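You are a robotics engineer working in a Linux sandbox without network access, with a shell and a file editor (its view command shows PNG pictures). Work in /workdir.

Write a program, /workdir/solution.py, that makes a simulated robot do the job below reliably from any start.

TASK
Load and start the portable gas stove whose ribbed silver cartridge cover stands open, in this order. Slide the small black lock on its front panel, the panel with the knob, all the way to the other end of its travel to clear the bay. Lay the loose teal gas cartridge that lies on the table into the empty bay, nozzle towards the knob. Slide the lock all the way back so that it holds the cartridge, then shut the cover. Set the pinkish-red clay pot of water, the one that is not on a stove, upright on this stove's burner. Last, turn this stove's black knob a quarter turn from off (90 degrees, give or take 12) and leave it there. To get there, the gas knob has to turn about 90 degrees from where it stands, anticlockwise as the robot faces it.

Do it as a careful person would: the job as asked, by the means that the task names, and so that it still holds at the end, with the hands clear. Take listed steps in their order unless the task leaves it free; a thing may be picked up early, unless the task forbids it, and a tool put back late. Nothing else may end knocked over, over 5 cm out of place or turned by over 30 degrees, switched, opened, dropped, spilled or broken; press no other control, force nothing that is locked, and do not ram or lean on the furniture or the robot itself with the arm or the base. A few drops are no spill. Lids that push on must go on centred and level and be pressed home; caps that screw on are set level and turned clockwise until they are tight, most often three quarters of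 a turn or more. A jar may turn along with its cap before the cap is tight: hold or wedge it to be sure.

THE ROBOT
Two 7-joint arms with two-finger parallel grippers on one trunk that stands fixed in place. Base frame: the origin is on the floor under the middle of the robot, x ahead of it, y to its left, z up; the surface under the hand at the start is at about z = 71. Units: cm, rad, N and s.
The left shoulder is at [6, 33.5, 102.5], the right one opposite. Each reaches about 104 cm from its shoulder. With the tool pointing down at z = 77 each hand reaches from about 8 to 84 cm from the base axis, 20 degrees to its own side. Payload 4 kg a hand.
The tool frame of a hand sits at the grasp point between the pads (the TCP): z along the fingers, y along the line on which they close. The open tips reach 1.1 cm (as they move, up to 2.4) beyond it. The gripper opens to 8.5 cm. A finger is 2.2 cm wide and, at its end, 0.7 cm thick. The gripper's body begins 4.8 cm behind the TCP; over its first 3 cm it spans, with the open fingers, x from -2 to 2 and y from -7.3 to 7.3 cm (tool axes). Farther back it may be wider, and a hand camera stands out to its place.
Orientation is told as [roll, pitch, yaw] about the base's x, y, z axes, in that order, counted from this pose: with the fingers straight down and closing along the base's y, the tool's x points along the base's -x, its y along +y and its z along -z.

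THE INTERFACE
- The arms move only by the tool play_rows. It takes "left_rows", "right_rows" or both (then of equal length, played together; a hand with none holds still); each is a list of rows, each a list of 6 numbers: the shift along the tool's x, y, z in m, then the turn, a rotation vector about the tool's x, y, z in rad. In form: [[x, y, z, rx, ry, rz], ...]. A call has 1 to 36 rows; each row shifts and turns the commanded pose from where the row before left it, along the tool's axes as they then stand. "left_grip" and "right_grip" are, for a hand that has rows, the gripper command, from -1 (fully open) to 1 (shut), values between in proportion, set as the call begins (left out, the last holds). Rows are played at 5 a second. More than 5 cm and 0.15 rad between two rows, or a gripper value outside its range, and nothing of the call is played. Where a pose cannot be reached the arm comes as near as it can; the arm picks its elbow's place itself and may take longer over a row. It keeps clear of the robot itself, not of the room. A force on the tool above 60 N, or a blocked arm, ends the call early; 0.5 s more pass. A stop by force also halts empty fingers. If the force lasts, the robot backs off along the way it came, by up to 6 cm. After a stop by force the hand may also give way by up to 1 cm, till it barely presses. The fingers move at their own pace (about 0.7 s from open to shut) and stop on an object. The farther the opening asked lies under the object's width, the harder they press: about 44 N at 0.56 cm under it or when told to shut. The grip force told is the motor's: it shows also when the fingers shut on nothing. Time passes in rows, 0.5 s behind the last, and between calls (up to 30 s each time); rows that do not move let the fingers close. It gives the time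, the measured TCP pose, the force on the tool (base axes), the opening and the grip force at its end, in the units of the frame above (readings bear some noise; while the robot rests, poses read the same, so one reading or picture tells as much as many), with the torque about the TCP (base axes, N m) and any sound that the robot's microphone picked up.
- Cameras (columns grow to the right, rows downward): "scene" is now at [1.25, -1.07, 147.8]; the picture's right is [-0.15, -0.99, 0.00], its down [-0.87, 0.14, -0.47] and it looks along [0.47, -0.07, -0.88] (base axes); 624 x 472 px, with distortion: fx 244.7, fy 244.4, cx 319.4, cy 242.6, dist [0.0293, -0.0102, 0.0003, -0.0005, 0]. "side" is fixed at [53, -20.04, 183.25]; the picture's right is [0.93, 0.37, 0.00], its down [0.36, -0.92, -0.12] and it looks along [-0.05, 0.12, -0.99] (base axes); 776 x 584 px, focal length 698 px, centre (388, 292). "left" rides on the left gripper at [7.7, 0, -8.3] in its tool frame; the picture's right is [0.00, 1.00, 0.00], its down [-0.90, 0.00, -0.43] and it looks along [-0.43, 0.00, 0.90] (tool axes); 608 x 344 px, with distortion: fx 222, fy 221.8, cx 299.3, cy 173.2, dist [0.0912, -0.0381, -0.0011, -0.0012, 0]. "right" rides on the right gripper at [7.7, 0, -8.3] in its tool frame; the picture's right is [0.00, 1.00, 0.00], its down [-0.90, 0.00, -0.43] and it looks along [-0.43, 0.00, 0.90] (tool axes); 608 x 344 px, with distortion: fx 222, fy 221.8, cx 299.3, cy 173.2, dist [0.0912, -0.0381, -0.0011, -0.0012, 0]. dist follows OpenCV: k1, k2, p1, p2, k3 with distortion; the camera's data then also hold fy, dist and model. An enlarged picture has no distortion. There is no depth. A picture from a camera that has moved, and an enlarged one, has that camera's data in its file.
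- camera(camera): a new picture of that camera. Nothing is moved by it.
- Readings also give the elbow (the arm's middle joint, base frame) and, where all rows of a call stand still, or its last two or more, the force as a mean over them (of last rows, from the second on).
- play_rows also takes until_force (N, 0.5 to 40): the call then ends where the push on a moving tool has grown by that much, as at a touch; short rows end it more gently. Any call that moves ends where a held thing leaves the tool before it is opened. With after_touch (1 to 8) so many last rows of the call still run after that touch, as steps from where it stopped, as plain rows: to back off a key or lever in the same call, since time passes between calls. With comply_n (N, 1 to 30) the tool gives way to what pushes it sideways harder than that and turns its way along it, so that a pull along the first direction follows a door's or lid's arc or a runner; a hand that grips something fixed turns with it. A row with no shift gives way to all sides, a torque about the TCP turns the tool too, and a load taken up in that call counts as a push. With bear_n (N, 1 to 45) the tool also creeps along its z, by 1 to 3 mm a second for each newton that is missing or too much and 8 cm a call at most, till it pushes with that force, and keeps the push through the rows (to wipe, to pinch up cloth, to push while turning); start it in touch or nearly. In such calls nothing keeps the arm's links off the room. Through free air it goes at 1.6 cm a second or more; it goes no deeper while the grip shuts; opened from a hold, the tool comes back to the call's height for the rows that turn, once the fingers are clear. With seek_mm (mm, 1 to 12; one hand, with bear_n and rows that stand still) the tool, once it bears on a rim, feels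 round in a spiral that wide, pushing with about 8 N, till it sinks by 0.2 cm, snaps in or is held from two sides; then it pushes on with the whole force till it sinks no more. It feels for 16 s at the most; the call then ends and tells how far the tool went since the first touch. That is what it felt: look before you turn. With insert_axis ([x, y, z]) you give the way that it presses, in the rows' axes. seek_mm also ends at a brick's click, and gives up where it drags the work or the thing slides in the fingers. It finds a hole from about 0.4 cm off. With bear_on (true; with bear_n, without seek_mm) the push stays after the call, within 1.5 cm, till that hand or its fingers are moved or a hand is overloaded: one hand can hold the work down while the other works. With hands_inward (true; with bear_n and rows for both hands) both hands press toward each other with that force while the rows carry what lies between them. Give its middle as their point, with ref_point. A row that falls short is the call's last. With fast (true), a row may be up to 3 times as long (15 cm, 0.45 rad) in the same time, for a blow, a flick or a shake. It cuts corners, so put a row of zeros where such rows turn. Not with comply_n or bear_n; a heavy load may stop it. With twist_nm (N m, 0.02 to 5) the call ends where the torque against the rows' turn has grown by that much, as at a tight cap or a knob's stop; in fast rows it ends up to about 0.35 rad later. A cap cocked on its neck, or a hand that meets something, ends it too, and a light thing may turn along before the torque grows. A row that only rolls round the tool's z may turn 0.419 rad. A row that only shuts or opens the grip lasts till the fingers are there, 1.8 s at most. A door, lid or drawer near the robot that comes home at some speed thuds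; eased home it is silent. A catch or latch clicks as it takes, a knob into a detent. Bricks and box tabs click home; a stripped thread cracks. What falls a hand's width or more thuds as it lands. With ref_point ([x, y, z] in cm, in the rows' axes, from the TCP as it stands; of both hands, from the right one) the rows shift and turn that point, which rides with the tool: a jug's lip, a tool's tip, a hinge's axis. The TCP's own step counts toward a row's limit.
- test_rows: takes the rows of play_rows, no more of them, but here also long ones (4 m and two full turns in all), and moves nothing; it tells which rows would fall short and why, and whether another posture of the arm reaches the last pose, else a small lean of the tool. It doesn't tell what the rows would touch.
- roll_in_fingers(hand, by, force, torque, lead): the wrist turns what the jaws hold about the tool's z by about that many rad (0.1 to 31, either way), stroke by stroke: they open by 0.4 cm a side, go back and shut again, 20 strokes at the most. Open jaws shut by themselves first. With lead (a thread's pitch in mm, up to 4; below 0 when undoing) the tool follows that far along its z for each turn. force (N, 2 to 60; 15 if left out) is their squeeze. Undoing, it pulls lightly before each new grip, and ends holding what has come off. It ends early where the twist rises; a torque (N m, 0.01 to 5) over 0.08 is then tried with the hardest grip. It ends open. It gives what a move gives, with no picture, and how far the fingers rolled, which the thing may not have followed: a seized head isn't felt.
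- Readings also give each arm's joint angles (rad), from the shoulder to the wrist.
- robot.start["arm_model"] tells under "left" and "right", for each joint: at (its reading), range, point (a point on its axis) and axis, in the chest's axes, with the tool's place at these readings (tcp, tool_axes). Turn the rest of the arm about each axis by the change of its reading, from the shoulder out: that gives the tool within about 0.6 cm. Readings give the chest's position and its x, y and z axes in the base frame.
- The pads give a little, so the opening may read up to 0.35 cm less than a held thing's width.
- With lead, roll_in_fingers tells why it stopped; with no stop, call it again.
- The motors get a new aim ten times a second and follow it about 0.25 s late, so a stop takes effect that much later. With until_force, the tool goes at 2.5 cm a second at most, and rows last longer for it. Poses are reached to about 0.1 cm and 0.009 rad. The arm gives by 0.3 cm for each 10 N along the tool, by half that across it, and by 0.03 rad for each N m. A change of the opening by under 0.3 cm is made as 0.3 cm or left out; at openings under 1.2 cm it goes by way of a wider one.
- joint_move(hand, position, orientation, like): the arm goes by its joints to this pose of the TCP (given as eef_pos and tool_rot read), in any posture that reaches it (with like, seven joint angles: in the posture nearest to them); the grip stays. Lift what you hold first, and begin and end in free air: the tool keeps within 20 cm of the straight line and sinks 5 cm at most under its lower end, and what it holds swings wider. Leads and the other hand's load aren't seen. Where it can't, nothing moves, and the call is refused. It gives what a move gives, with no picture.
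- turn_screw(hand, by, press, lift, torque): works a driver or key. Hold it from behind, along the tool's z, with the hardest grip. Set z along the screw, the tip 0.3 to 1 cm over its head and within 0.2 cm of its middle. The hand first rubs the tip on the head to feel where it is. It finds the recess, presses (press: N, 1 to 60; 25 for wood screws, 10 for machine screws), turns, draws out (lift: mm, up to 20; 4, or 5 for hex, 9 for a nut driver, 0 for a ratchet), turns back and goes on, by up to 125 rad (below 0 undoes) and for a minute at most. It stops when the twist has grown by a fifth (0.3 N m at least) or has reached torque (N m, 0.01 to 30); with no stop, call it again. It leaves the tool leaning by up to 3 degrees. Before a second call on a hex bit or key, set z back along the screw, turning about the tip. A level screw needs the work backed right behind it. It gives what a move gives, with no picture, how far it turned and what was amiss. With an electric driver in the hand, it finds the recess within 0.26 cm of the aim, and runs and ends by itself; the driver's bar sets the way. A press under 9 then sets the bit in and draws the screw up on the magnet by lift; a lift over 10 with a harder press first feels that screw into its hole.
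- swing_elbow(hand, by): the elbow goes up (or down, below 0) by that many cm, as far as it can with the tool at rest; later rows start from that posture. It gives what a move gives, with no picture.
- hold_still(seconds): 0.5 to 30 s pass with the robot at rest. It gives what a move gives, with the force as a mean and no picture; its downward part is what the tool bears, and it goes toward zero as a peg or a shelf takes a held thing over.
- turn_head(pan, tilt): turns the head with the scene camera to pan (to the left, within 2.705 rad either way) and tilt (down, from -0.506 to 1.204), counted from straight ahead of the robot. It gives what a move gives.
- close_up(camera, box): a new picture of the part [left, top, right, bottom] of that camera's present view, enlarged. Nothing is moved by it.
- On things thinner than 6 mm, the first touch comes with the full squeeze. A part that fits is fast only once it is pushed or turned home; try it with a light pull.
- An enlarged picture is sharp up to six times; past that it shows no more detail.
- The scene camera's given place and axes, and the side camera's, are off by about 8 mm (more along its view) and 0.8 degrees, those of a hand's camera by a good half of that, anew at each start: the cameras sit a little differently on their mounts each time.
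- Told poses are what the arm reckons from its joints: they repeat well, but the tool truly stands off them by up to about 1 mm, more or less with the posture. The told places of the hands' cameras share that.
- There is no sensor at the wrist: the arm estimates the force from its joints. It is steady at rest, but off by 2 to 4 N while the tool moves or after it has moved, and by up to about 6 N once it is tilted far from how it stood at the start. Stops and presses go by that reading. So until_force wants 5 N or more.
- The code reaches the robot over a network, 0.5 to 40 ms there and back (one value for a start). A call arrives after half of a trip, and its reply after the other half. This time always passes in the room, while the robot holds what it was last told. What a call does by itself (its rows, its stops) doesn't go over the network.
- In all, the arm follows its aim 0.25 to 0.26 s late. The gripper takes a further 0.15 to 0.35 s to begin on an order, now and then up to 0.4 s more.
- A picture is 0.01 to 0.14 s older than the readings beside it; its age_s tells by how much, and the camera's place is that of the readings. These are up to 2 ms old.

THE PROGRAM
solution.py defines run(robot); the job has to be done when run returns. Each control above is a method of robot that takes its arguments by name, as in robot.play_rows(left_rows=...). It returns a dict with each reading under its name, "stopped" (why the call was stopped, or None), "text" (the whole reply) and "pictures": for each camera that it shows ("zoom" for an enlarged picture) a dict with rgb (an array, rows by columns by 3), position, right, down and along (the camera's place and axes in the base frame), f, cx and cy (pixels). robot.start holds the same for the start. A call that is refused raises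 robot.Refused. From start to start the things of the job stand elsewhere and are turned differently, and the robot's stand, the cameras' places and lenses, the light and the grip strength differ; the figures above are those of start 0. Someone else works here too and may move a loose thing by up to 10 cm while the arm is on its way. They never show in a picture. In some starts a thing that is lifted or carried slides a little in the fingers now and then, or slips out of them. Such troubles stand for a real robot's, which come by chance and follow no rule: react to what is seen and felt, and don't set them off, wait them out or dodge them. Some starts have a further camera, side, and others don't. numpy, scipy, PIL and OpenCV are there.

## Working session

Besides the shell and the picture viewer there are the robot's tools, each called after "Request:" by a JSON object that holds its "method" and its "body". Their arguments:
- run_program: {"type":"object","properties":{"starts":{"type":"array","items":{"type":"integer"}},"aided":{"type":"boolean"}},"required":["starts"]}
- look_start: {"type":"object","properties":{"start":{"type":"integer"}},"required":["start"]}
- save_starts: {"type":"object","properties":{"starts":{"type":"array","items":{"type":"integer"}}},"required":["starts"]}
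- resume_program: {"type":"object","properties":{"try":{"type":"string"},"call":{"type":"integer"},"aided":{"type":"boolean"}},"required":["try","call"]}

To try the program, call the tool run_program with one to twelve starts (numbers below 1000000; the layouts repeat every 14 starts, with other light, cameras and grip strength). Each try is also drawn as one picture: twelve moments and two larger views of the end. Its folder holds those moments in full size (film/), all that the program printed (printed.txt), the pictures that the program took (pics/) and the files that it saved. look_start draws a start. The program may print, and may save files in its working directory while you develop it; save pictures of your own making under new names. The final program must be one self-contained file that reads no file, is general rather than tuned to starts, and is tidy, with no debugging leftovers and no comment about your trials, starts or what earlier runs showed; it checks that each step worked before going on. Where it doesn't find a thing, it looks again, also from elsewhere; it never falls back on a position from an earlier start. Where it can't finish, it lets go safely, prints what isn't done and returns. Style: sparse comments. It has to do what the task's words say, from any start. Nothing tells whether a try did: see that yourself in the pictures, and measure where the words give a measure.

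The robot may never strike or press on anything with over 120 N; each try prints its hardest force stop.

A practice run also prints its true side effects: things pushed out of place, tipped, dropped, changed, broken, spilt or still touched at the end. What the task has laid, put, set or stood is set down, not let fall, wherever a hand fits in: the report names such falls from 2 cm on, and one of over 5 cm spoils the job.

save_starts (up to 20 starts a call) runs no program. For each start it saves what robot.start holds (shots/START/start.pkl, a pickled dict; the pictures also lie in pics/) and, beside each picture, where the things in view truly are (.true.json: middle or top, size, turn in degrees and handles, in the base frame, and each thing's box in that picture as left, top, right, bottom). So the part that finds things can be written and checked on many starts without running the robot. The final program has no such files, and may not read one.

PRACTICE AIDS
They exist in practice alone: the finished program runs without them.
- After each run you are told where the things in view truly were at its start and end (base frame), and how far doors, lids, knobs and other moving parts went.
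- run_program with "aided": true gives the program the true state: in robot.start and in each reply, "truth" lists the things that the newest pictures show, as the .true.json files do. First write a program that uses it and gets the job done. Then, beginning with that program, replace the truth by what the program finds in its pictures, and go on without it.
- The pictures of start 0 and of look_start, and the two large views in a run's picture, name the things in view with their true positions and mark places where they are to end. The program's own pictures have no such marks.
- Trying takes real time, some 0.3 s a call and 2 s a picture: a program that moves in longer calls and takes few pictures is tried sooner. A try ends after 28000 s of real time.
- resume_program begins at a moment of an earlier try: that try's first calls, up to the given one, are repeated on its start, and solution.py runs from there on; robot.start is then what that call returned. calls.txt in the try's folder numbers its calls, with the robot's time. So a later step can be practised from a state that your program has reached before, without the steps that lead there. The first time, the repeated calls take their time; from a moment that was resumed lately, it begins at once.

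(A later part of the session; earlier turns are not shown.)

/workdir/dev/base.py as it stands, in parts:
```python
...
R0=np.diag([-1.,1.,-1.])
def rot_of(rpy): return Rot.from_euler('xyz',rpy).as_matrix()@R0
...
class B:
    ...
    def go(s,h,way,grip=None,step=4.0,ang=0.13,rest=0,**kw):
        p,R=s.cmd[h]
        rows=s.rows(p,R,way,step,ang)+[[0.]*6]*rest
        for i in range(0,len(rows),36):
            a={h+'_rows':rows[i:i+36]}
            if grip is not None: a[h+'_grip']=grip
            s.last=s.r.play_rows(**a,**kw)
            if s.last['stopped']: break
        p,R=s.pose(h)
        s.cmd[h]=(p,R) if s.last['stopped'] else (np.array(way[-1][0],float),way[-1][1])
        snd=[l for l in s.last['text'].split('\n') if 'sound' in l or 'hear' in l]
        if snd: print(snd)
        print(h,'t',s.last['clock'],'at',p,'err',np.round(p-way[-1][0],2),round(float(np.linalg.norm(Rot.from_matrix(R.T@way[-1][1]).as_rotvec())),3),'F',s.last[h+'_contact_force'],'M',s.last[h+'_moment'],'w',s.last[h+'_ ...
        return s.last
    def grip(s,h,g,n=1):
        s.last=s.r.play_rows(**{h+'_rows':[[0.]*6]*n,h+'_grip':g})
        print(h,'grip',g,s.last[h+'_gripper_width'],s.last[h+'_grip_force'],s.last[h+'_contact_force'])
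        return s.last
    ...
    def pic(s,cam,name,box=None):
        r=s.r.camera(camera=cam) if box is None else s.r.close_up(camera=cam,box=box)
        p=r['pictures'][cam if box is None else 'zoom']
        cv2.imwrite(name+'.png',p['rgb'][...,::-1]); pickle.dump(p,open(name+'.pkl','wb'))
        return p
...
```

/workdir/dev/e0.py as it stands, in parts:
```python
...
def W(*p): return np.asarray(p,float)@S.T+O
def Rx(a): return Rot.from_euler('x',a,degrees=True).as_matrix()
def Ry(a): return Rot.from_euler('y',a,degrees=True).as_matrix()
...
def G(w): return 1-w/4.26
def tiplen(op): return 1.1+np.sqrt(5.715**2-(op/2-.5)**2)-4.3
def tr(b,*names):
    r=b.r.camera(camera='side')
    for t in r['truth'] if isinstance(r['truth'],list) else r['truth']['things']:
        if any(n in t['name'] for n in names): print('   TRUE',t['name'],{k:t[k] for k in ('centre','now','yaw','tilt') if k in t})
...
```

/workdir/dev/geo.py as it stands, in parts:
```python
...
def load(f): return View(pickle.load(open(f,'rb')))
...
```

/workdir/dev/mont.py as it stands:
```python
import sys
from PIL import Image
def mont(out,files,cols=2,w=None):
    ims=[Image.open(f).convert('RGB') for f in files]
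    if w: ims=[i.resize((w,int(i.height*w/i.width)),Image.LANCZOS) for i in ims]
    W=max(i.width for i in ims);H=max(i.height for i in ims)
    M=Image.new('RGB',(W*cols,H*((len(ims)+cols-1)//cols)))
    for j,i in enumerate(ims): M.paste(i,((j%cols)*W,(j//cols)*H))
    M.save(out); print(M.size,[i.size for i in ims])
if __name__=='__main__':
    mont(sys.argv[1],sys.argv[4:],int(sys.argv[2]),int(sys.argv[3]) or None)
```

View /tmp/a.png

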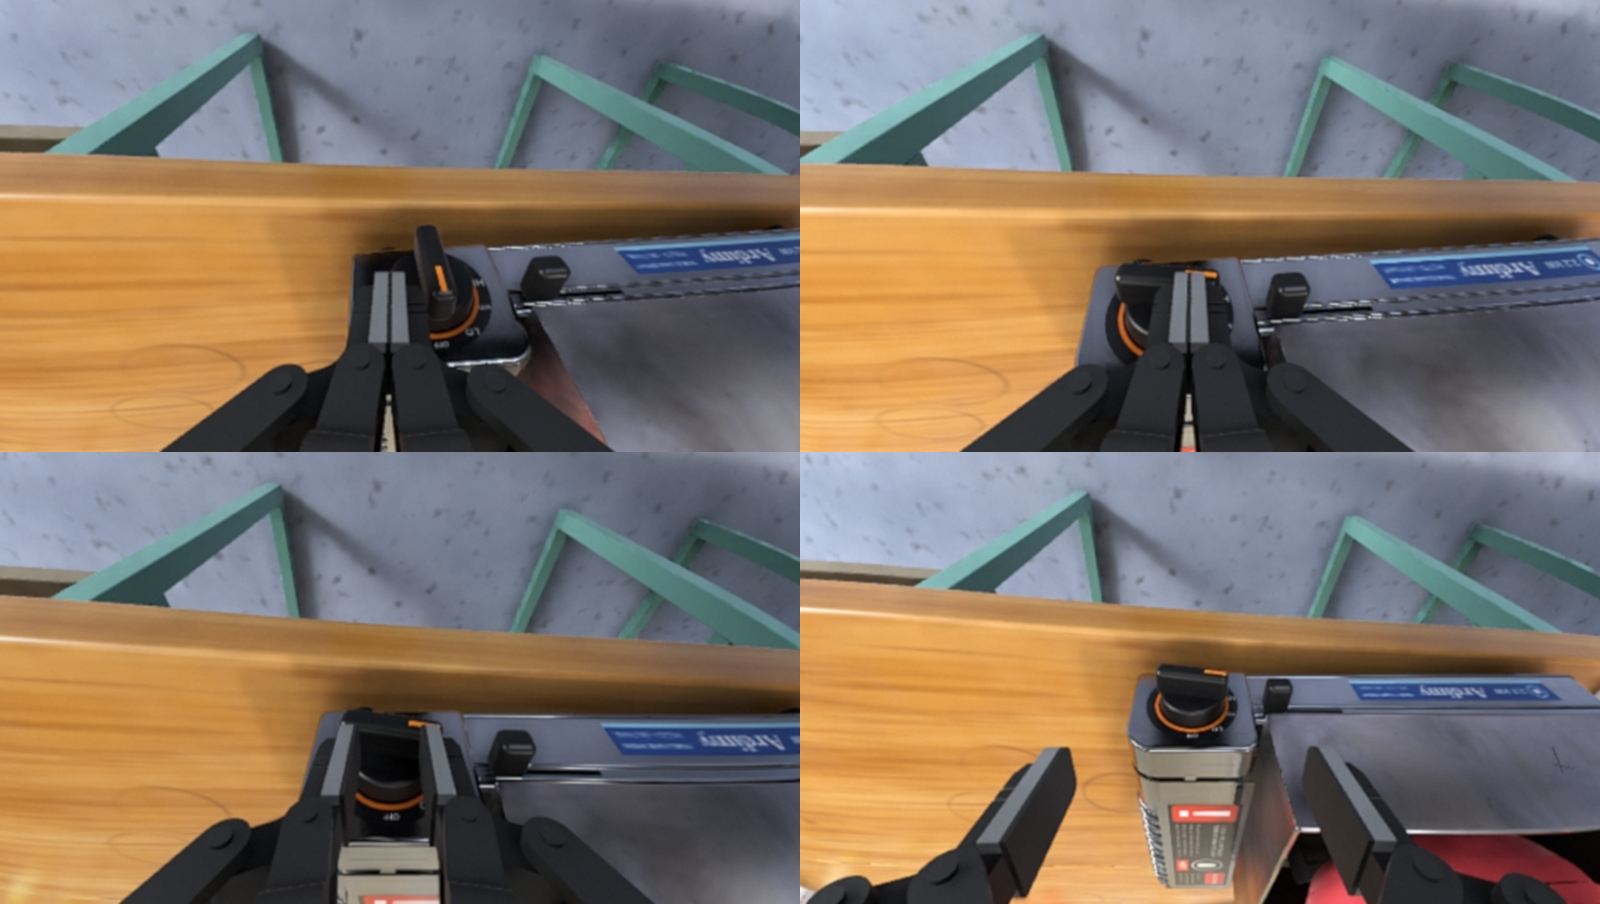

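```bash
cd /workdir; sed -i "s/,'q',s.last\[h+'_joint angles'\]//" dev/base.py
cat > dev/e5.py <<'E'
def run(robot):
    b=B(robot)
    b.grip('right',1,4)
    def kp(a,roll,gap=0.6):
        R=S@Rx(roll)@Ry(-15)@R0
        q=Rx(-a)@[0,-gap,1.7]
        tip=W(-15.6,q[1],5.13+q[2])
        return tip-R[:,2]*2.4-R[:,1]*0.65,R
    p,R=kp(0,5,1.5)
    b.go('right',[(p-R[:,2]*5,R),(p,R)],step=2)
    b.go('right',[kp(a,5) for a in (0,10,20,30,45,60,70,80,85,90)],step=.5)
    tr(b,'knob')
    p,R=kp(90,5)
    for d in np.arange(.1,1.0,.1):
        b.go('right',[(p-[0,0,d],R)],step=.2,rest=2)
        tr(b,'knob')
        if b.last['right_contact_force'][2]>25: break
    b.pic('right','k1')
    p,R=kp(90,5,3)
    b.go('right',[(p,R)],step=1);tr(b,'knob','gas stove')
    b.go('right',[(W(-18,0,14),R)],step=1)
    b.grip('right',-1,4)
    b.pic('right','k2');tr(b,'knob','gas stove')
    b.go('right',[(W(-22,0,25),R),(np.array([40,-30,100]),R0)])
    b.pic('scene','s3',[170,150,330,285])
    print(robot.hold_still(seconds=10)['text'])
E
cat dev/base.py dev/e0.py dev/e5.py > solution.py
```

```text
(no output)
```

Request:
{"method": "resume_program", "body": {"try": "runs/007_start0", "call": 127, "aided": true}}

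```text
start 0: the program ran to its end; ended at 193 s after 32 calls; force stops 1, the hardest at 60 N; side effects: none; picture: runs/009_start0/film.png
truly, at the start (base frame, cm): cartridge lock middle [43.9, 6.1, 78.2], slid to 4.2 (shut 0.0, open 4.2); gas cartridge middle [52.8, -17.0, 74.2], turned -90.0 degrees; first stove cartridge bay top [51.1, 4.2, 72.9], turned -86.0 degrees; cartridge cover middle [51.8, -4.2, 77.3], turned to 100.0 degrees (shut 0.0, open 100.0); clay pot middle [81.6, -16.5, 74.5], turned -175.0 degrees; first stove burner top [48.7, 21.2, 80.9], turned -86.0 degrees; gas knob middle [36.0, 2.9, 76.1], turned to 0.0 degrees (shut 0.0, open 100.0); wind guard middle [48.7, 21.2, 80.9], turned -86.0 degrees; gas stove middle [49.0, 16.4, 76.0], turned -86.0 degrees; folded hand towel middle [46.1, 43.1, 72.2], its own corners [[36.7, 48.3, 71.3], [36.6, 47.5, 71.9], [35.7, 46.6, 72.4], [37.3, 48.3, 73.0]], 27% lying open
truly, at the end (base frame, cm): cartridge lock middle [43.8, 6.1, 78.2], slid to 4.2 (shut 0.0, open 4.2); gas cartridge middle [50.9, 4.0, 76.2], turned -84.0 degrees; first stove cartridge bay top [51.1, 4.2, 72.9], turned -86.0 degrees; cartridge cover middle [51.2, 2.8, 78.9], turned to -0.0 degrees (shut 0.0, open 100.0); clay pot middle [48.6, 21.5, 84.4], turned -174.0 degrees; first stove burner top [48.7, 21.2, 80.9], turned -86.0 degrees; gas knob middle [35.9, 3.0, 76.1], turned to 100.0 degrees (shut 0.0, open 100.0); wooden pestle middle [48.1, 67.2, 85.1], turned -100.0 degrees; folded hand towel middle [46.1, 43.1, 72.2], its own corners [[36.7, 48.3, 71.3], [36.6, 47.5, 71.9], [35.7, 46.6, 72.4], [37.3, 48.3, 73.0]], 27% lying open; wind guard middle [48.7, 21.2, 80.9], turned -86.0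 degrees; wooden mortar middle [46.7, 70.4, 79.4], turned -50.0 degrees
truly, parts that move: cartridge lock slides from 0 (shut) to 42 (open) mm: 42 at the start, 42 to 42 on the way, 42 at the end; cartridge cover turns from 0 (shut) to 100 (open) degrees: 100 at the start, -0 to 100 on the way, -0 at the end; gas knob turns from 0 (shut) to 100 (open) degrees: 0 at the start, 0 to 100 on the way, 100 at the end
0, 76.1], 'now': 85.7}
right t 169.4 at [33.74  3.71 79.04] err [-0.07  0.08  0.66] 0.005 F [-2.1, -3.2, 17.3] M [-0.36, 0.0, 0.01] w 0.0 33.2 stop None
   TRUE gas knob {'centre': [35.9, 3.0, 76.1], 'now': 89.5}
right t 170.4 at [33.71  3.83 78.9 ] err [-0.1   0.2   0.62] 0.005 F [0.3, 0.7, 2.5] M [-0.26, -0.04, -0.1] w 0.0 35.3 stop stopped in row 3 (right hand): the force on the tool passed its limit at 60 N (the readings are from after the stop); the commanded pose is now the measured one
   TRUE gas knob {'centre': [35.9, 3.0, 76.1], 'now': 100.0}
right t 172.2 at [33.72  3.81 78.86] err [-0.09  0.18  0.68] 0.012 F [-3.6, 0.3, 15.2] M [-0.28, 0.04, -0.06] w 0.0 35.5 stop None
   TRUE gas knob {'centre': [35.9, 3.0, 76.1], 'now': 100.0}
right t 173.4 at [33.72  3.81 78.85] err [-0.09  0.18  0.77] 0.012 F [-4.1, -0.1, 17.4] M [-0.29, 0.02, -0.06] w 0.0 35.8 stop None
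   TRUE gas knob {'centre': [35.9, 3.0, 76.1], 'now': 100.0}
right t 174.8 at [33.83  3.53 81.3 ] err [ 0.02 -0.1  -0.08] 0.007 F [0.9, 0.7, 0.3] M [-0.2, 0.03, -0.08] w 0.0 35.3 stop None
   TRUE gas knob {'centre': [35.9, 3.0, 76.1], 'now': 100.0}
   TRUE gas stove {'centre': [49.0, 16.4, 76.0], 'yaw': -86.0, 'tilt': 0}
right t 176.4 at [32.17  2.58 85.  ] err [ 0.07 -0.06  0.  ] 0.007 F [0.0, 1.4, 0.4] M [-0.21, -0.11, -0.22] w 0.0 35.4 stop None
right grip -1 8.52 0.1 [0.1, 1.6, 0.3]
   TRUE gas knob {'centre': [35.9, 3.0, 76.1], 'now': 100.0}
   TRUE gas stove {'centre': [49.0, 16.4, 76.0], 'yaw': -86.0, 'tilt': 0}
right t 182.2 at [ 40.1  -30.11  99.87] err [ 0.1  -0.11 -0.13] 0.006 F [-0.1, 0.1, -1.0] M [0.01, -0.01, -0.16] w 8.52 0.2 stop None
clock: 192.8
left_eef_pos: [35.01, 45.02, 112.03]
left_tool_rot: [0.0, 0.0, 0.0]
left_contact_force: [-0.8, -1.6, -1.2]
left_mean force: [-0.74, -1.63, -1.26]
left_moment: [0.1, -0.09, -0.12]
left_gripper_width: 8.52
left_grip_force: 0.0
left_joint angles: [-1.597, 0.454, -1.775, 1.595, 0.445, 1.639, 2.974]
left_elbow: [4.21, 50.9, 140.59]
right_eef_pos: [40.14, -30.11, 99.86]
right_tool_rot: [0.005, -0.003, 0.002]
right_contact_force: [0.0, 0.0, -0.8]
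right_mean force: [-0.04, -0.16, -0.84]
right_moment: [-0.02, -0.01, -0.12]
right_gripper_width: 8.52
right_grip_force: 0.0
right_joint angles: [0.044, 0.136, -0.038, 1.873, 0.0, 1.127, 3.063]
right_elbow: [11.71, -33.31, 144.21]
chest position: [0.0, -0.0, 102.46]
chest axes: [[1.0, 0.0, 0.0], [0.0, 1.0, 0.0], [0.0, 0.0, 1.0]]
head pan, tilt: [-0.155, 1.08]
stops so far: 1, the hardest at 60 N
```

```bash
cd /workdir; head -30 runs/009_start0/printed.txt | cut -c1-220; python dev/mont.py /tmp/a.png 2 800 runs/009_start0/k1.png runs/009_start0/k2.png runs/009_start0/s3.png
```

```text
right grip 1 0.0 35.2 [1.0, 0.0, -0.1]
right t 159.7 at [33.98  0.43 80.  ] err [-0.08 -0.01 -0.08] 0.007 F [1.3, -1.0, 1.5] M [0.06, 0.26, 0.03] w 0.0 35.2 stop None
right t 162.4 at [33.75  3.57 79.27] err [-0.06 -0.06  0.29] 0.005 F [-0.5, -3.4, 7.9] M [-0.17, -0.03, 0.04] w 0.0 35.1 stop None
   TRUE gas knob {'centre': [35.9, 3.0, 76.1], 'now': 78.6}
right t 163.6 at [33.74  3.6  79.23] err [-0.07 -0.03  0.35] 0.006 F [-0.7, -3.4, 9.9] M [-0.2, -0.02, 0.04] w 0.0 33.8 stop None
   TRUE gas knob {'centre': [35.9, 3.0, 76.1], 'now': 80.4}
right t 164.8 at [33.74  3.6  79.22] err [-0.07 -0.03  0.44] 0.005 F [-0.8, -3.1, 12.2] M [-0.21, -0.02, 0.06] w 0.0 33.5 stop None
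   TRUE gas knob {'centre': [35.9, 3.0, 76.1], 'now': 80.8}
right t 165.9 at [33.76  3.62 79.17] err [-0.05 -0.01  0.49] 0.005 F [-1.3, -3.2, 13.9] M [-0.26, -0.06, 0.05] w 0.0 33.9 stop None
   TRUE gas knob {'centre': [35.9, 3.0, 76.1], 'now': 81.9}
right t 167.1 at [33.76  3.65 79.12] err [-0.05  0.02  0.54] 0.005 F [-1.6, -3.4, 15.8] M [-0.27, -0.03, 0.05] w 0.0 33.7 stop None
   TRUE gas knob {'centre': [35.9, 3.0, 76.1], 'now': 84.2}
right t 168.3 at [33.75  3.65 79.11] err [-0.06  0.02  0.63] 0.005 F [-1.6, -3.6, 16.1] M [-0.28, -0.02, 0.06] w 0.0 33.7 stop None
   TRUE gas knob {'centre': [35.9, 3.0, 76.1], 'now': 85.7}
right t 169.4 at [33.74  3.71 79.04] err [-0.07  0.08  0.66] 0.005 F [-2.1, -3.2, 17.3] M [-0.36, 0.0, 0.01] w 0.0 33.2 stop None
   TRUE gas knob {'centre': [35.9, 3.0, 76.1], 'now': 89.5}
right t 170.4 at [33.71  3.83 78.9 ] err [-0.1   0.2   0.62] 0.005 F [0.3, 0.7, 2.5] M [-0.26, -0.04, -0.1] w 0.0 35.3 stop stopped in row 3 (right hand): the force on the tool passed its limit at 60 N (the readings are 
   TRUE gas knob {'centre': [35.9, 3.0, 76.1], 'now': 100.0}
right t 172.2 at [33.72  3.81 78.86] err [-0.09  0.18  0.68] 0.012 F [-3.6, 0.3, 15.2] M [-0.28, 0.04, -0.06] w 0.0 35.5 stop None
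   TRUE gas knob {'centre': [35.9, 3.0, 76.1], 'now': 100.0}
right t 173.4 at [33.72  3.81 78.85] err [-0.09  0.18  0.77] 0.012 F [-4.1, -0.1, 17.4] M [-0.29, 0.02, -0.06] w 0.0 35.8 stop None
   TRUE gas knob {'centre': [35.9, 3.0, 76.1], 'now': 100.0}
right t 174.8 at [33.83  3.53 81.3 ] err [ 0.02 -0.1  -0.08] 0.007 F [0.9, 0.7, 0.3] M [-0.2, 0.03, -0.08] w 0.0 35.3 stop None
   TRUE gas knob {'centre': [35.9, 3.0, 76.1], 'now': 100.0}
   TRUE gas stove {'centre': [49.0, 16.4, 76.0], 'yaw': -86.0, 'tilt': 0}
right t 176.4 at [32.17  2.58 85.  ] err [ 0.07 -0.06  0.  ] 0.007 F [0.0, 1.4, 0.4] M [-0.21, -0.11, -0.22] w 0.0 35.4 stop None
right grip -1 8.52 0.1 [0.1, 1.6, 0.3]
   TRUE gas knob {'centre': [35.9, 3.0, 76.1], 'now': 100.0}
   TRUE gas stove {'centre': [49.0, 16.4, 76.0], 'yaw': -86.0, 'tilt': 0}
right t 182.2 at [ 40.1  -30.11  99.87] err [ 0.1  -0.11 -0.13] 0.006 F [-0.1, 0.1, -1.0] M [0.01, -0.01, -0.16] w 8.52 0.2 stop None
(1600, 1206) [(800, 452), (800, 452), (800, 603)]
```

View /tmp/a.png

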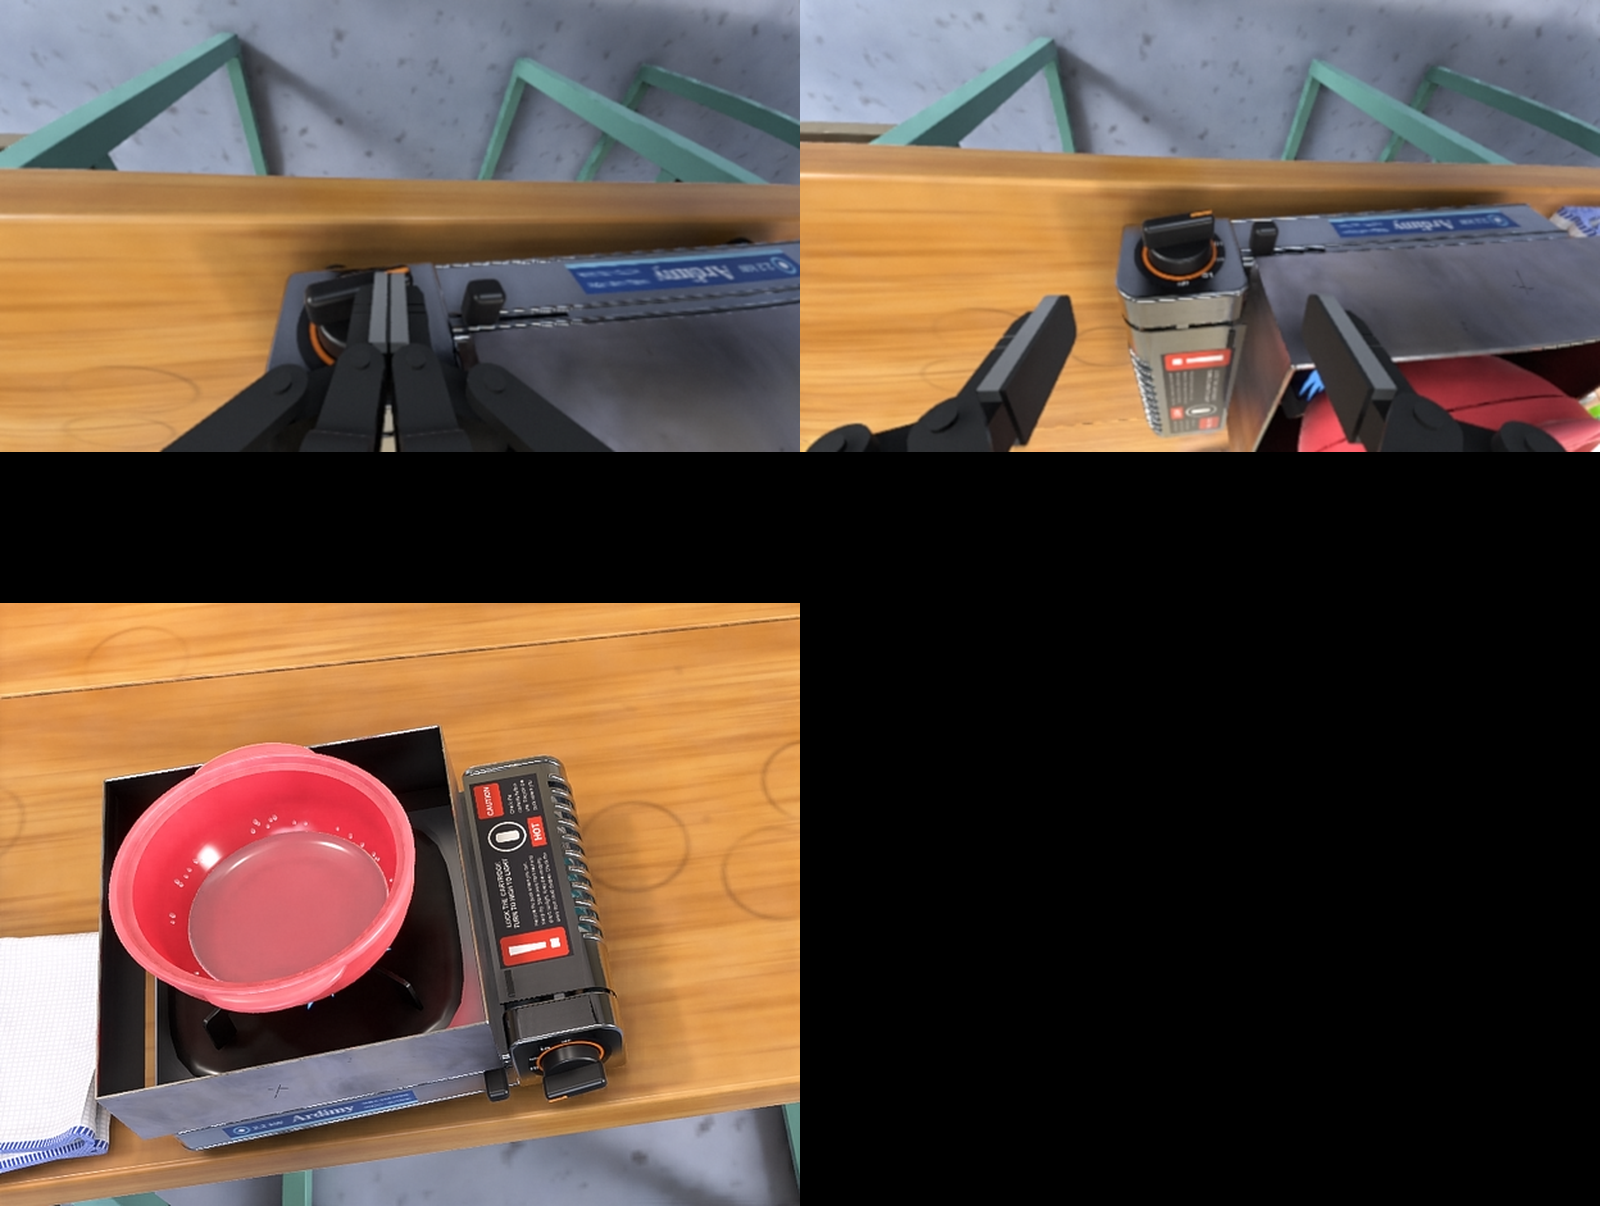

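```bash
cd /workdir; cat > dev/e5.py <<'E'
def run(robot):
    b=B(robot)
    b.grip('right',1,4)
    def kp(a,roll,gap=0.6):
        R=S@Rx(roll)@Ry(-15)@R0
        q=Rx(-a)@[0,-gap,1.7]
        tip=W(-15.6,q[1],5.13+q[2])
        return tip-R[:,2]*2.4-R[:,1]*0.65,R
    p,R=kp(0,5,1.5)
    b.go('right',[(p-R[:,2]*5,R),(p,R)],step=2)
    b.go('right',[kp(a,5) for a in (0,10,20,30,45,60,70,80)],step=.6)
    tr(b,'knob')
    def kg(a,op,back=0):
        R=S@Rx(90-a)@Ry(-15)@R0
        return W(-15.4,0,5.13)+R[:,2]*(1.3-tiplen(op)-back),R
    b.go('right',[kp(80,5,2.5),kg(75,5.8,4)],step=1)
    b.grip('right',G(5.8),3)
    b.pic('right','k0')
    b.go('right',[kg(75,4.6)],step=1.5)
    tr(b,'knob')
    b.pic('right','k1')
    b.grip('right',1,3);tr(b,'knob','gas stove')
    for a in (80,85,88,91,94,97,90):
        b.go('right',[kg(a,4.6)],ang=.04,rest=2);print(b.last['right_joint angles'],[l for l in b.last['text'].split('\n') if 'heard' in l])
        tr(b,'knob')
    b.pic('right','k2')
    b.grip('right',G(5.8),3);tr(b,'knob','gas stove')
    b.go('right',[kg(90,5.8,6)],step=1.5)
    b.grip('right',-1,4)
    b.pic('right','k3');tr(b,'knob','gas stove')
    b.go('right',[(W(-22,0,25),R0),(np.array([40,-30,100]),R0)])
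    b.pic('scene','s3',[170,150,330,285])
E
cat dev/base.py dev/e0.py dev/e5.py > solution.py
```

```text
(no output)
```

Request:
{"method": "resume_program", "body": {"try": "runs/007_start0", "call": 127, "aided": true}}

```text
start 0: the program ran to its end; ended at 187 s after 35 calls; force stops 0; side effects: none; picture: runs/010_start0/film.png
truly, at the start (base frame, cm): cartridge lock middle [43.9, 6.1, 78.2], slid to 4.2 (shut 0.0, open 4.2); gas cartridge middle [52.8, -17.0, 74.2], turned -90.0 degrees; first stove cartridge bay top [51.1, 4.2, 72.9], turned -86.0 degrees; cartridge cover middle [51.8, -4.2, 77.3], turned to 100.0 degrees (shut 0.0, open 100.0); clay pot middle [81.6, -16.5, 74.5], turned -175.0 degrees; first stove burner top [48.7, 21.2, 80.9], turned -86.0 degrees; gas knob middle [36.0, 2.9, 76.1], turned to 0.0 degrees (shut 0.0, open 100.0); wind guard middle [48.7, 21.2, 80.9], turned -86.0 degrees; gas stove middle [49.0, 16.4, 76.0], turned -86.0 degrees; folded hand towel middle [46.1, 43.1, 72.2], its own corners [[36.7, 48.3, 71.3], [36.6, 47.5, 71.9], [35.7, 46.6, 72.4], [37.3, 48.3, 73.0]], 27% lying open
truly, at the end (base frame, cm): cartridge lock middle [43.8, 6.1, 78.2], slid to 4.2 (shut 0.0, open 4.2); gas cartridge middle [50.9, 4.0, 76.2], turned -84.0 degrees; first stove cartridge bay top [51.1, 4.2, 72.9], turned -86.0 degrees; cartridge cover middle [51.1, 2.8, 78.9], turned to -0.0 degrees (shut 0.0, open 100.0); clay pot middle [48.6, 21.5, 84.4], turned -174.0 degrees; first stove burner top [48.7, 21.2, 80.9], turned -86.0 degrees; gas knob middle [35.9, 3.0, 76.1], turned to 90.3 degrees (shut 0.0, open 100.0); wooden pestle middle [48.1, 67.2, 85.1], turned -100.0 degrees; folded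 hand towel middle [46.1, 43.1, 72.2], its own corners [[36.7, 48.3, 71.3], [36.6, 47.5, 71.9], [35.7, 46.6, 72.4], [37.3, 48.3, 73.0]], 27% lying open; wind guard middle [48.7, 21.2, 80.9], turned -86.0 degrees; wooden mortar middle [46.7, 70.4, 79.4], turned -50.0 degrees
truly, parts that move: cartridge lock slides from 0 (shut) to 42 (open) mm: 42 at the start, 42 to 42 on the way, 42 at the end; cartridge cover turns from 0 (shut) to 100 (open) degrees: 100 at the start, -0 to 100 on the way, -0 at the end; gas knob turns from 0 (shut) to 100 (open) degrees: 0 at the start, 0 to 97.2 on the way, 90.3 at the end
 75.8}
right grip 1 4.61 43.7 [1.1, 0.8, -0.7]
   TRUE gas knob {'centre': [35.9, 3.0, 76.1], 'now': 75.6}
   TRUE gas stove {'centre': [49.0, 16.4, 76.0], 'yaw': -86.0, 'tilt': 0}
right t 169.7 at [34.4   2.68 76.99] err [-0.07  0.01 -0.02] 0.001 F [0.4, 1.8, -0.2] M [-0.3, -0.3, -0.22] w 4.61 43.2 stop None
[1.07, 0.653, 0.152, 2.14, 0.063, 0.054, 2.173] []
   TRUE gas knob {'centre': [35.9, 3.0, 76.1], 'now': 80.5}
right t 171.3 at [34.41  2.77 76.98] err [-0.05  0.02 -0.04] 0.003 F [0.1, -0.6, 0.9] M [-0.19, -0.5, -0.47] w 4.61 44.5 stop None
[1.173, 0.67, 0.237, 2.073, 0.066, 0.182, 2.14] []
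   TRUE gas knob {'centre': [35.9, 3.0, 76.1], 'now': 85.3}
right t 172.7 at [34.4   2.82 76.99] err [-0.06  0.03 -0.03] 0.003 F [0.1, 0.5, 0.6] M [-0.1, -0.63, -0.45] w 4.61 43.7 stop None
[1.222, 0.686, 0.274, 2.03, 0.077, 0.262, 2.119] []
   TRUE gas knob {'centre': [35.9, 3.0, 76.1], 'now': 88.3}
right t 174.1 at [34.41  2.87 77.  ] err [-0.05  0.03 -0.02] 0.003 F [0.3, 0.8, -0.7] M [-0.2, -0.5, -0.33] w 4.61 43.6 stop None
[1.262, 0.705, 0.304, 1.983, 0.089, 0.344, 2.1] []
   TRUE gas knob {'centre': [35.9, 3.0, 76.1], 'now': 91.4}
right t 175.4 at [34.41  2.92 77.  ] err [-0.04  0.03 -0.02] 0.005 F [1.7, 1.0, -0.7] M [-0.09, 0.46, 0.26] w 4.61 43.4 stop None
[1.309, 0.728, 0.342, 1.937, 0.082, 0.419, 2.096] []
   TRUE gas knob {'centre': [35.9, 3.0, 76.1], 'now': 94.5}
right t 176.8 at [34.41  2.96 76.99] err [-0.04  0.03 -0.03] 0.003 F [1.1, 0.4, 0.5] M [-0.15, 0.32, -0.25] w 4.61 43.3 stop None
[1.332, 0.749, 0.358, 1.894, 0.094, 0.49, 2.082] []
   TRUE gas knob {'centre': [35.9, 3.0, 76.1], 'now': 97.2}
right t 178.5 at [34.41  2.84 76.98] err [-0.05  0.01 -0.04] 0.004 F [0.4, 0.8, 0.0] M [-0.14, 0.36, 0.23] w 4.61 44.0 stop None
[1.246, 0.698, 0.295, 1.997, 0.073, 0.321, 2.119] []
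   TRUE gas knob {'centre': [35.9, 3.0, 76.1], 'now': 90.3}
right grip -0.3615023474178405 5.83 0.0 [0.1, 0.3, 0.0]
   TRUE gas knob {'centre': [35.9, 3.0, 76.1], 'now': 90.3}
   TRUE gas stove {'centre': [49.0, 16.4, 76.0], 'yaw': -86.0, 'tilt': 0}
right t 181.5 at [32.97  2.7  82.56] err [-0.   -0.01 -0.03] 0.004 F [1.6, -0.7, -0.2] M [0.05, 0.25, -0.16] w 5.83 0.1 stop None
right grip -1 8.52 0.1 [1.9, -0.4, 0.2]
   TRUE gas knob {'centre': [35.9, 3.0, 76.1], 'now': 90.3}
   TRUE gas stove {'centre': [49.0, 16.4, 76.0], 'yaw': -86.0, 'tilt': 0}
right t 186.9 at [ 39.97 -30.    99.99] err [-0.03  0.   -0.01] 0.005 F [0.9, 1.5, 1.1] M [-0.21, 0.03, -0.14] w 8.52 0.1 stop None
```

```bash
cd /workdir; head -50 runs/010_start0/printed.txt | cut -c1-180; python dev/mont.py /tmp/a.png 2 700 runs/010_start0/k[0-3].png runs/010_start0/s3.png
```

```text
right grip 1 0.0 35.2 [1.0, 0.1, 0.0]
right t 159.7 at [33.97  0.38 80.01] err [-0.09 -0.06 -0.07] 0.003 F [1.1, -0.8, 1.5] M [0.04, 0.27, 0.02] w 0.0 35.2 stop None
right t 162.0 at [33.75  3.53 79.31] err [-0.07  0.03  0.04] 0.004 F [0.1, -1.2, 2.9] M [-0.15, -0.04, 0.0] w 0.0 35.4 stop None
   TRUE gas knob {'centre': [35.9, 3.0, 76.1], 'now': 75.8}
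right t 163.5 at [33.54  1.58 80.49] err [-0.04 -0.   -0.01] 0.002 F [1.5, 0.2, 1.4] M [-0.11, 0.27, 0.0] w 0.0 35.2 stop None
right grip -0.3615023474178405 5.81 0.1 [1.3, 0.1, 1.4]
right t 166.6 at [34.45  2.6  76.94] err [-0.03  0.   -0.05] 0.002 F [0.5, 1.3, -0.3] M [-0.23, 0.06, 0.06] w 5.81 0.1 stop None
   TRUE gas knob {'centre': [35.9, 3.0, 76.1], 'now': 75.8}
right grip 1 4.61 43.7 [1.1, 0.8, -0.7]
   TRUE gas knob {'centre': [35.9, 3.0, 76.1], 'now': 75.6}
   TRUE gas stove {'centre': [49.0, 16.4, 76.0], 'yaw': -86.0, 'tilt': 0}
right t 169.7 at [34.4   2.68 76.99] err [-0.07  0.01 -0.02] 0.001 F [0.4, 1.8, -0.2] M [-0.3, -0.3, -0.22] w 4.61 43.2 stop None
[1.07, 0.653, 0.152, 2.14, 0.063, 0.054, 2.173] []
   TRUE gas knob {'centre': [35.9, 3.0, 76.1], 'now': 80.5}
right t 171.3 at [34.41  2.77 76.98] err [-0.05  0.02 -0.04] 0.003 F [0.1, -0.6, 0.9] M [-0.19, -0.5, -0.47] w 4.61 44.5 stop None
[1.173, 0.67, 0.237, 2.073, 0.066, 0.182, 2.14] []
   TRUE gas knob {'centre': [35.9, 3.0, 76.1], 'now': 85.3}
right t 172.7 at [34.4   2.82 76.99] err [-0.06  0.03 -0.03] 0.003 F [0.1, 0.5, 0.6] M [-0.1, -0.63, -0.45] w 4.61 43.7 stop None
[1.222, 0.686, 0.274, 2.03, 0.077, 0.262, 2.119] []
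   TRUE gas knob {'centre': [35.9, 3.0, 76.1], 'now': 88.3}
right t 174.1 at [34.41  2.87 77.  ] err [-0.05  0.03 -0.02] 0.003 F [0.3, 0.8, -0.7] M [-0.2, -0.5, -0.33] w 4.61 43.6 stop None
[1.262, 0.705, 0.304, 1.983, 0.089, 0.344, 2.1] []
   TRUE gas knob {'centre': [35.9, 3.0, 76.1], 'now': 91.4}
right t 175.4 at [34.41  2.92 77.  ] err [-0.04  0.03 -0.02] 0.005 F [1.7, 1.0, -0.7] M [-0.09, 0.46, 0.26] w 4.61 43.4 stop None
[1.309, 0.728, 0.342, 1.937, 0.082, 0.419, 2.096] []
   TRUE gas knob {'centre': [35.9, 3.0, 76.1], 'now': 94.5}
right t 176.8 at [34.41  2.96 76.99] err [-0.04  0.03 -0.03] 0.003 F [1.1, 0.4, 0.5] M [-0.15, 0.32, -0.25] w 4.61 43.3 stop None
[1.332, 0.749, 0.358, 1.894, 0.094, 0.49, 2.082] []
   TRUE gas knob {'centre': [35.9, 3.0, 76.1], 'now': 97.2}
right t 178.5 at [34.41  2.84 76.98] err [-0.05  0.01 -0.04] 0.004 F [0.4, 0.8, 0.0] M [-0.14, 0.36, 0.23] w 4.61 44.0 stop None
[1.246, 0.698, 0.295, 1.997, 0.073, 0.321, 2.119] []
   TRUE gas knob {'centre': [35.9, 3.0, 76.1], 'now': 90.3}
right grip -0.3615023474178405 5.83 0.0 [0.1, 0.3, 0.0]
   TRUE gas knob {'centre': [35.9, 3.0, 76.1], 'now': 90.3}
   TRUE gas stove {'centre': [49.0, 16.4, 76.0], 'yaw': -86.0, 'tilt': 0}
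right t 181.5 at [32.97  2.7  82.56] err [-0.   -0.01 -0.03] 0.004 F [1.6, -0.7, -0.2] M [0.05, 0.25, -0.16] w 5.83 0.1 stop None
right grip -1 8.52 0.1 [1.9, -0.4, 0.2]
   TRUE gas knob {'centre': [35.9, 3.0, 76.1], 'now': 90.3}
   TRUE gas stove {'centre': [49.0, 16.4, 76.0], 'yaw': -86.0, 'tilt': 0}
right t 186.9 at [ 39.97 -30.    99.99] err [-0.03  0.   -0.01] 0.005 F [0.9, 1.5, 1.1] M [-0.21, 0.03, -0.14] w 8.52 0.1 stop None
(1400, 1584) [(700, 396), (700, 396), (700, 396), (700, 396), (700, 528)]
```

View /tmp/a.png

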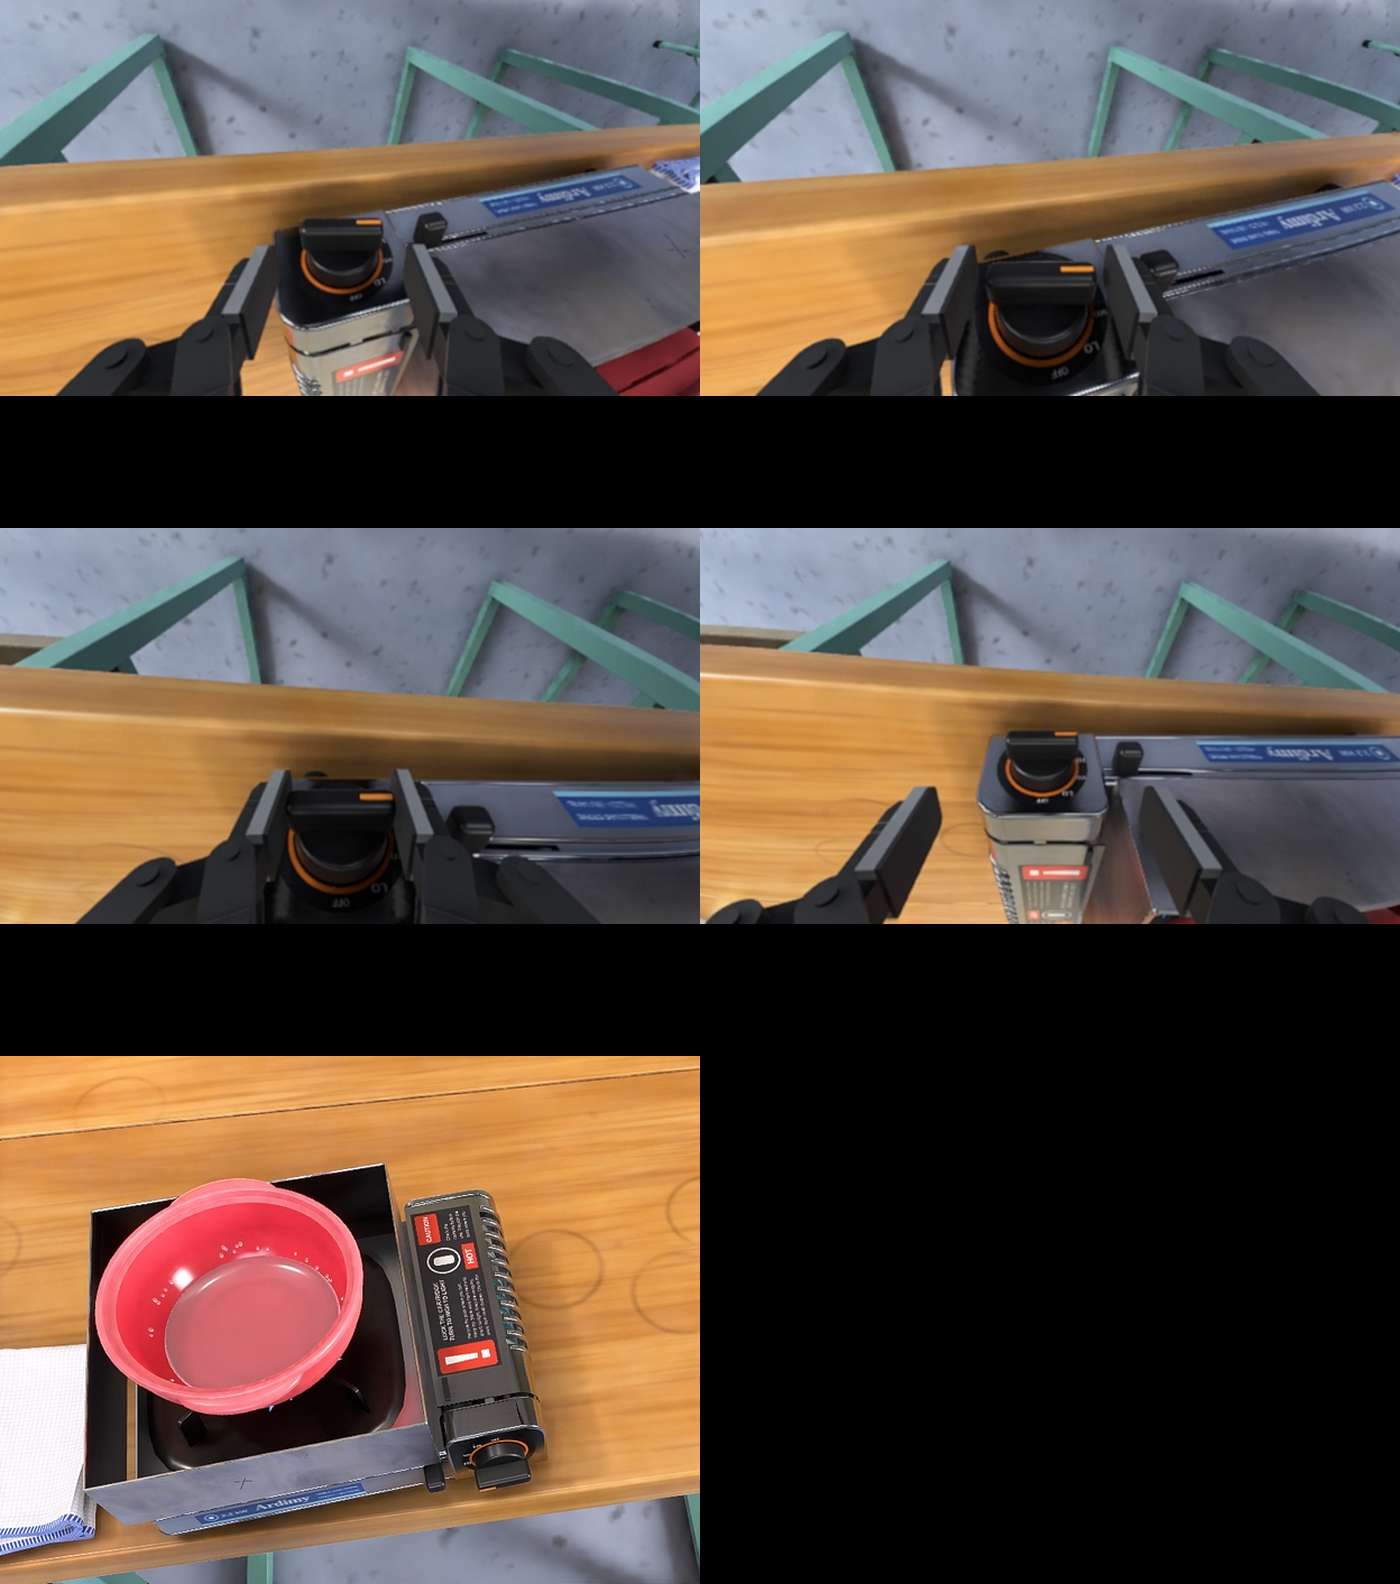

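```bash
cd /workdir; python - <<'E'
exec(open('dev/geo.py').read())
import json
np.set_printoptions(precision=2,suppress=True,linewidth=200)
for s in range(14):
    d=pickle.load(open(f'shots/{s}/start.pkl','rb'))
    P=d['pictures']; p=P['right']; R=rot_of(d['right_tool_rot']); t=np.array(d['right_eef_pos'])
    sc=P['scene']
    print(s,list(P),'hand',p['rgb'].shape[:2],round(p['f']),R.T@(p['position']-t),R.T@p['along'],R.T@p['right'],'| scene',sc['rgb'].shape[:2],round(sc['f']),np.array(sc['position']),d['head pan, tilt'],d['chest position'],t,d['left_eef_pos'])
print([k for k in d], list(p))
E
python dev/mont.py /tmp/a.png 3 600 shots/{1,2,3,4,5,6,7,8,9,10,11,12}/pics/000_right.png
```

```text
0 ['scene', 'right', 'left', 'side'] hand (344, 608) 222 [ 7.73  0.04 -8.33] [-0.43  0.    0.9 ] [ 0.  1. -0.] | scene (472, 624) 245 [  1.25  -1.07 147.8 ] [-0.155, 1.08] [0.0, -0.0, 102.46] [ 43.69 -14.29 106.92] [43.42, 15.17, 106.48]
1 ['scene', 'right', 'left', 'side'] hand (344, 608) 222 [ 7.73  0.04 -8.32] [-0.43 -0.    0.9 ] [0. 1. 0.] | scene (472, 624) 327 [  2.    -0.21 148.45] [-0.028, 0.991] [-0.0, 0.0, 102.47] [ 52.33 -14.35 100.37] [53.03, 33.42, 100.48]
2 ['scene', 'right', 'left', 'side'] hand (344, 608) 222 [ 7.71 -0.02 -8.35] [-0.43  0.    0.9 ] [-0.  1. -0.] | scene (472, 624) 268 [  2.26   0.88 148.79] [0.112, 0.946] [0.01, -0.02, 102.48] [ 48.52 -24.43 104.84] [50.95, 18.96, 101.03]
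3 ['scene', 'right', 'left', 'side'] hand (344, 608) 222 [ 7.72  0.   -8.33] [-0.43 -0.    0.9 ] [0. 1. 0.] | scene (472, 624) 328 [  1.74   1.4  148.32] [0.188, 1.007] [0.0, 0.01, 102.5] [ 44.32 -12.2  106.18] [55.85, 28.43, 98.47]
4 ['scene', 'right', 'left', 'side'] hand (344, 608) 222 [ 7.68  0.06 -8.35] [-0.43 -0.    0.9 ] [-0.  1.  0.] | scene (472, 624) 272 [  2.91   0.11 149.59] [0.012, 0.848] [0.02, 0.01, 102.47] [ 43.74 -14.11 108.31] [41.98, 18.79, 107.45]
5 ['scene', 'right', 'left', 'side'] hand (344, 608) 222 [ 7.71  0.   -8.36] [-0.43 -0.    0.9 ] [-0.  1.  0.] | scene (472, 624) 244 [  0.83   1.48 147.5 ] [0.227, 1.124] [0.01, 0.0, 102.49] [ 48.6  -24.27 104.81] [43.64, 14.55, 105.91]
6 ['scene', 'right', 'left', 'side'] hand (344, 608) 222 [ 7.74  0.02 -8.31] [-0.43  0.    0.9 ] [ 0.  1. -0.] | scene (472, 624) 269 [  2.96   0.01 149.66] [0.002, 0.841] [0.0, -0.01, 102.49] [ 44.06 -13.13 106.18] [41.0, 20.77, 109.27]
7 ['scene', 'right', 'left', 'side'] hand (344, 608) 222 [ 7.72  0.01 -8.35] [-0.43  0.    0.9 ] [ 0.  1. -0.] | scene (472, 624) 293 [  1.57   1.11 148.09] [0.154, 1.038] [-0.01, 0.01, 102.49] [ 49.36 -22.78 101.37] [48.59, 24.31, 105.1]
8 ['scene', 'right', 'left', 'side'] hand (344, 608) 222 [ 7.66 -0.06 -8.32] [-0.43 -0.    0.9 ] [0. 1. 0.] | scene (472, 624) 329 [  2.56   0.31 149.12] [0.038, 0.906] [-0.01, -0.0, 102.49] [ 48.93 -23.67 104.  ] [50.8, 19.32, 102.98]
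9 ['scene', 'right', 'left', 'side'] hand (344, 608) 222 [ 7.69 -0.08 -8.31] [-0.43 -0.    0.9 ] [-0.  1.  0.] | scene (472, 624) 287 [  2.23   0.93 148.77] [0.119, 0.949] [-0.02, -0.01, 102.47] [ 51.33 -17.81 103.31] [42.29, 18.08, 109.05]
10 ['scene', 'right', 'left', 'side'] hand (344, 608) 222 [ 7.7   0.02 -8.35] [-0.43  0.    0.9 ] [ 0.  1. -0.] | scene (472, 624) 306 [  3.53   0.84 149.91] [0.093, 0.78] [0.0, -0.01, 102.49] [ 49.36 -22.77  98.73] [49.27, 22.83, 99.45]
11 ['scene', 'right', 'left', 'side'] hand (344, 608) 222 [ 7.72 -0.03 -8.34] [-0.43 -0.    0.9 ] [0. 1. 0.] | scene (472, 624) 296 [  2.27   0.59 148.78] [0.075, 0.948] [-0.01, -0.01, 102.48] [ 41.44 -19.9  108.79] [41.94, 18.8, 107.82]
12 ['scene', 'right', 'left', 'side'] hand (344, 608) 222 [ 7.7   0.06 -8.29] [-0.43 -0.    0.9 ] [-0.  1.  0.] | scene (472, 624) 310 [  2.5    1.21 149.15] [0.148, 0.902] [-0.01, 0.01, 102.47] [ 50.01 -21.21 102.63] [48.37, 24.72, 101.7]
13 ['scene', 'right', 'left', 'side'] hand (344, 608) 222 [ 7.69  0.01 -8.33] [-0.43  0.    0.9 ] [ 0.  1. -0.] | scene (472, 624) 249 [  1.19   1.12 147.74] [0.162, 1.087] [-0.0, 0.01, 102.47] [ 43.15 -15.89 108.57] [50.7, 19.58, 103.04]
['stopped', 'text', 'clock', 'left_eef_pos', 'left_tool_rot', 'left_contact_force', 'left_moment', 'left_gripper_width', 'left_grip_force', 'left_joint angles', 'left_elbow', 'right_eef_pos', 'right_tool_rot', 'right_contact_force', 'right_moment', 'right_gripper_width', 'right_grip_force', 'right_joint angles', 'right_elbow', 'chest position', 'chest axes', 'head pan, tilt', 'pictures', 'arm_model'] ['position', 'right', 'down', 'along', 'f', 'cx', 'cy', 'fy', 'dist', 'model', 'age_s', 'rgb']
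(1800, 1356) [(600, 339), (600, 339), (600, 339), (600, 339), (600, 339), (600, 339), (600, 339), (600, 339), (600, 339), (600, 339), (600, 339), (600, 339)]
```

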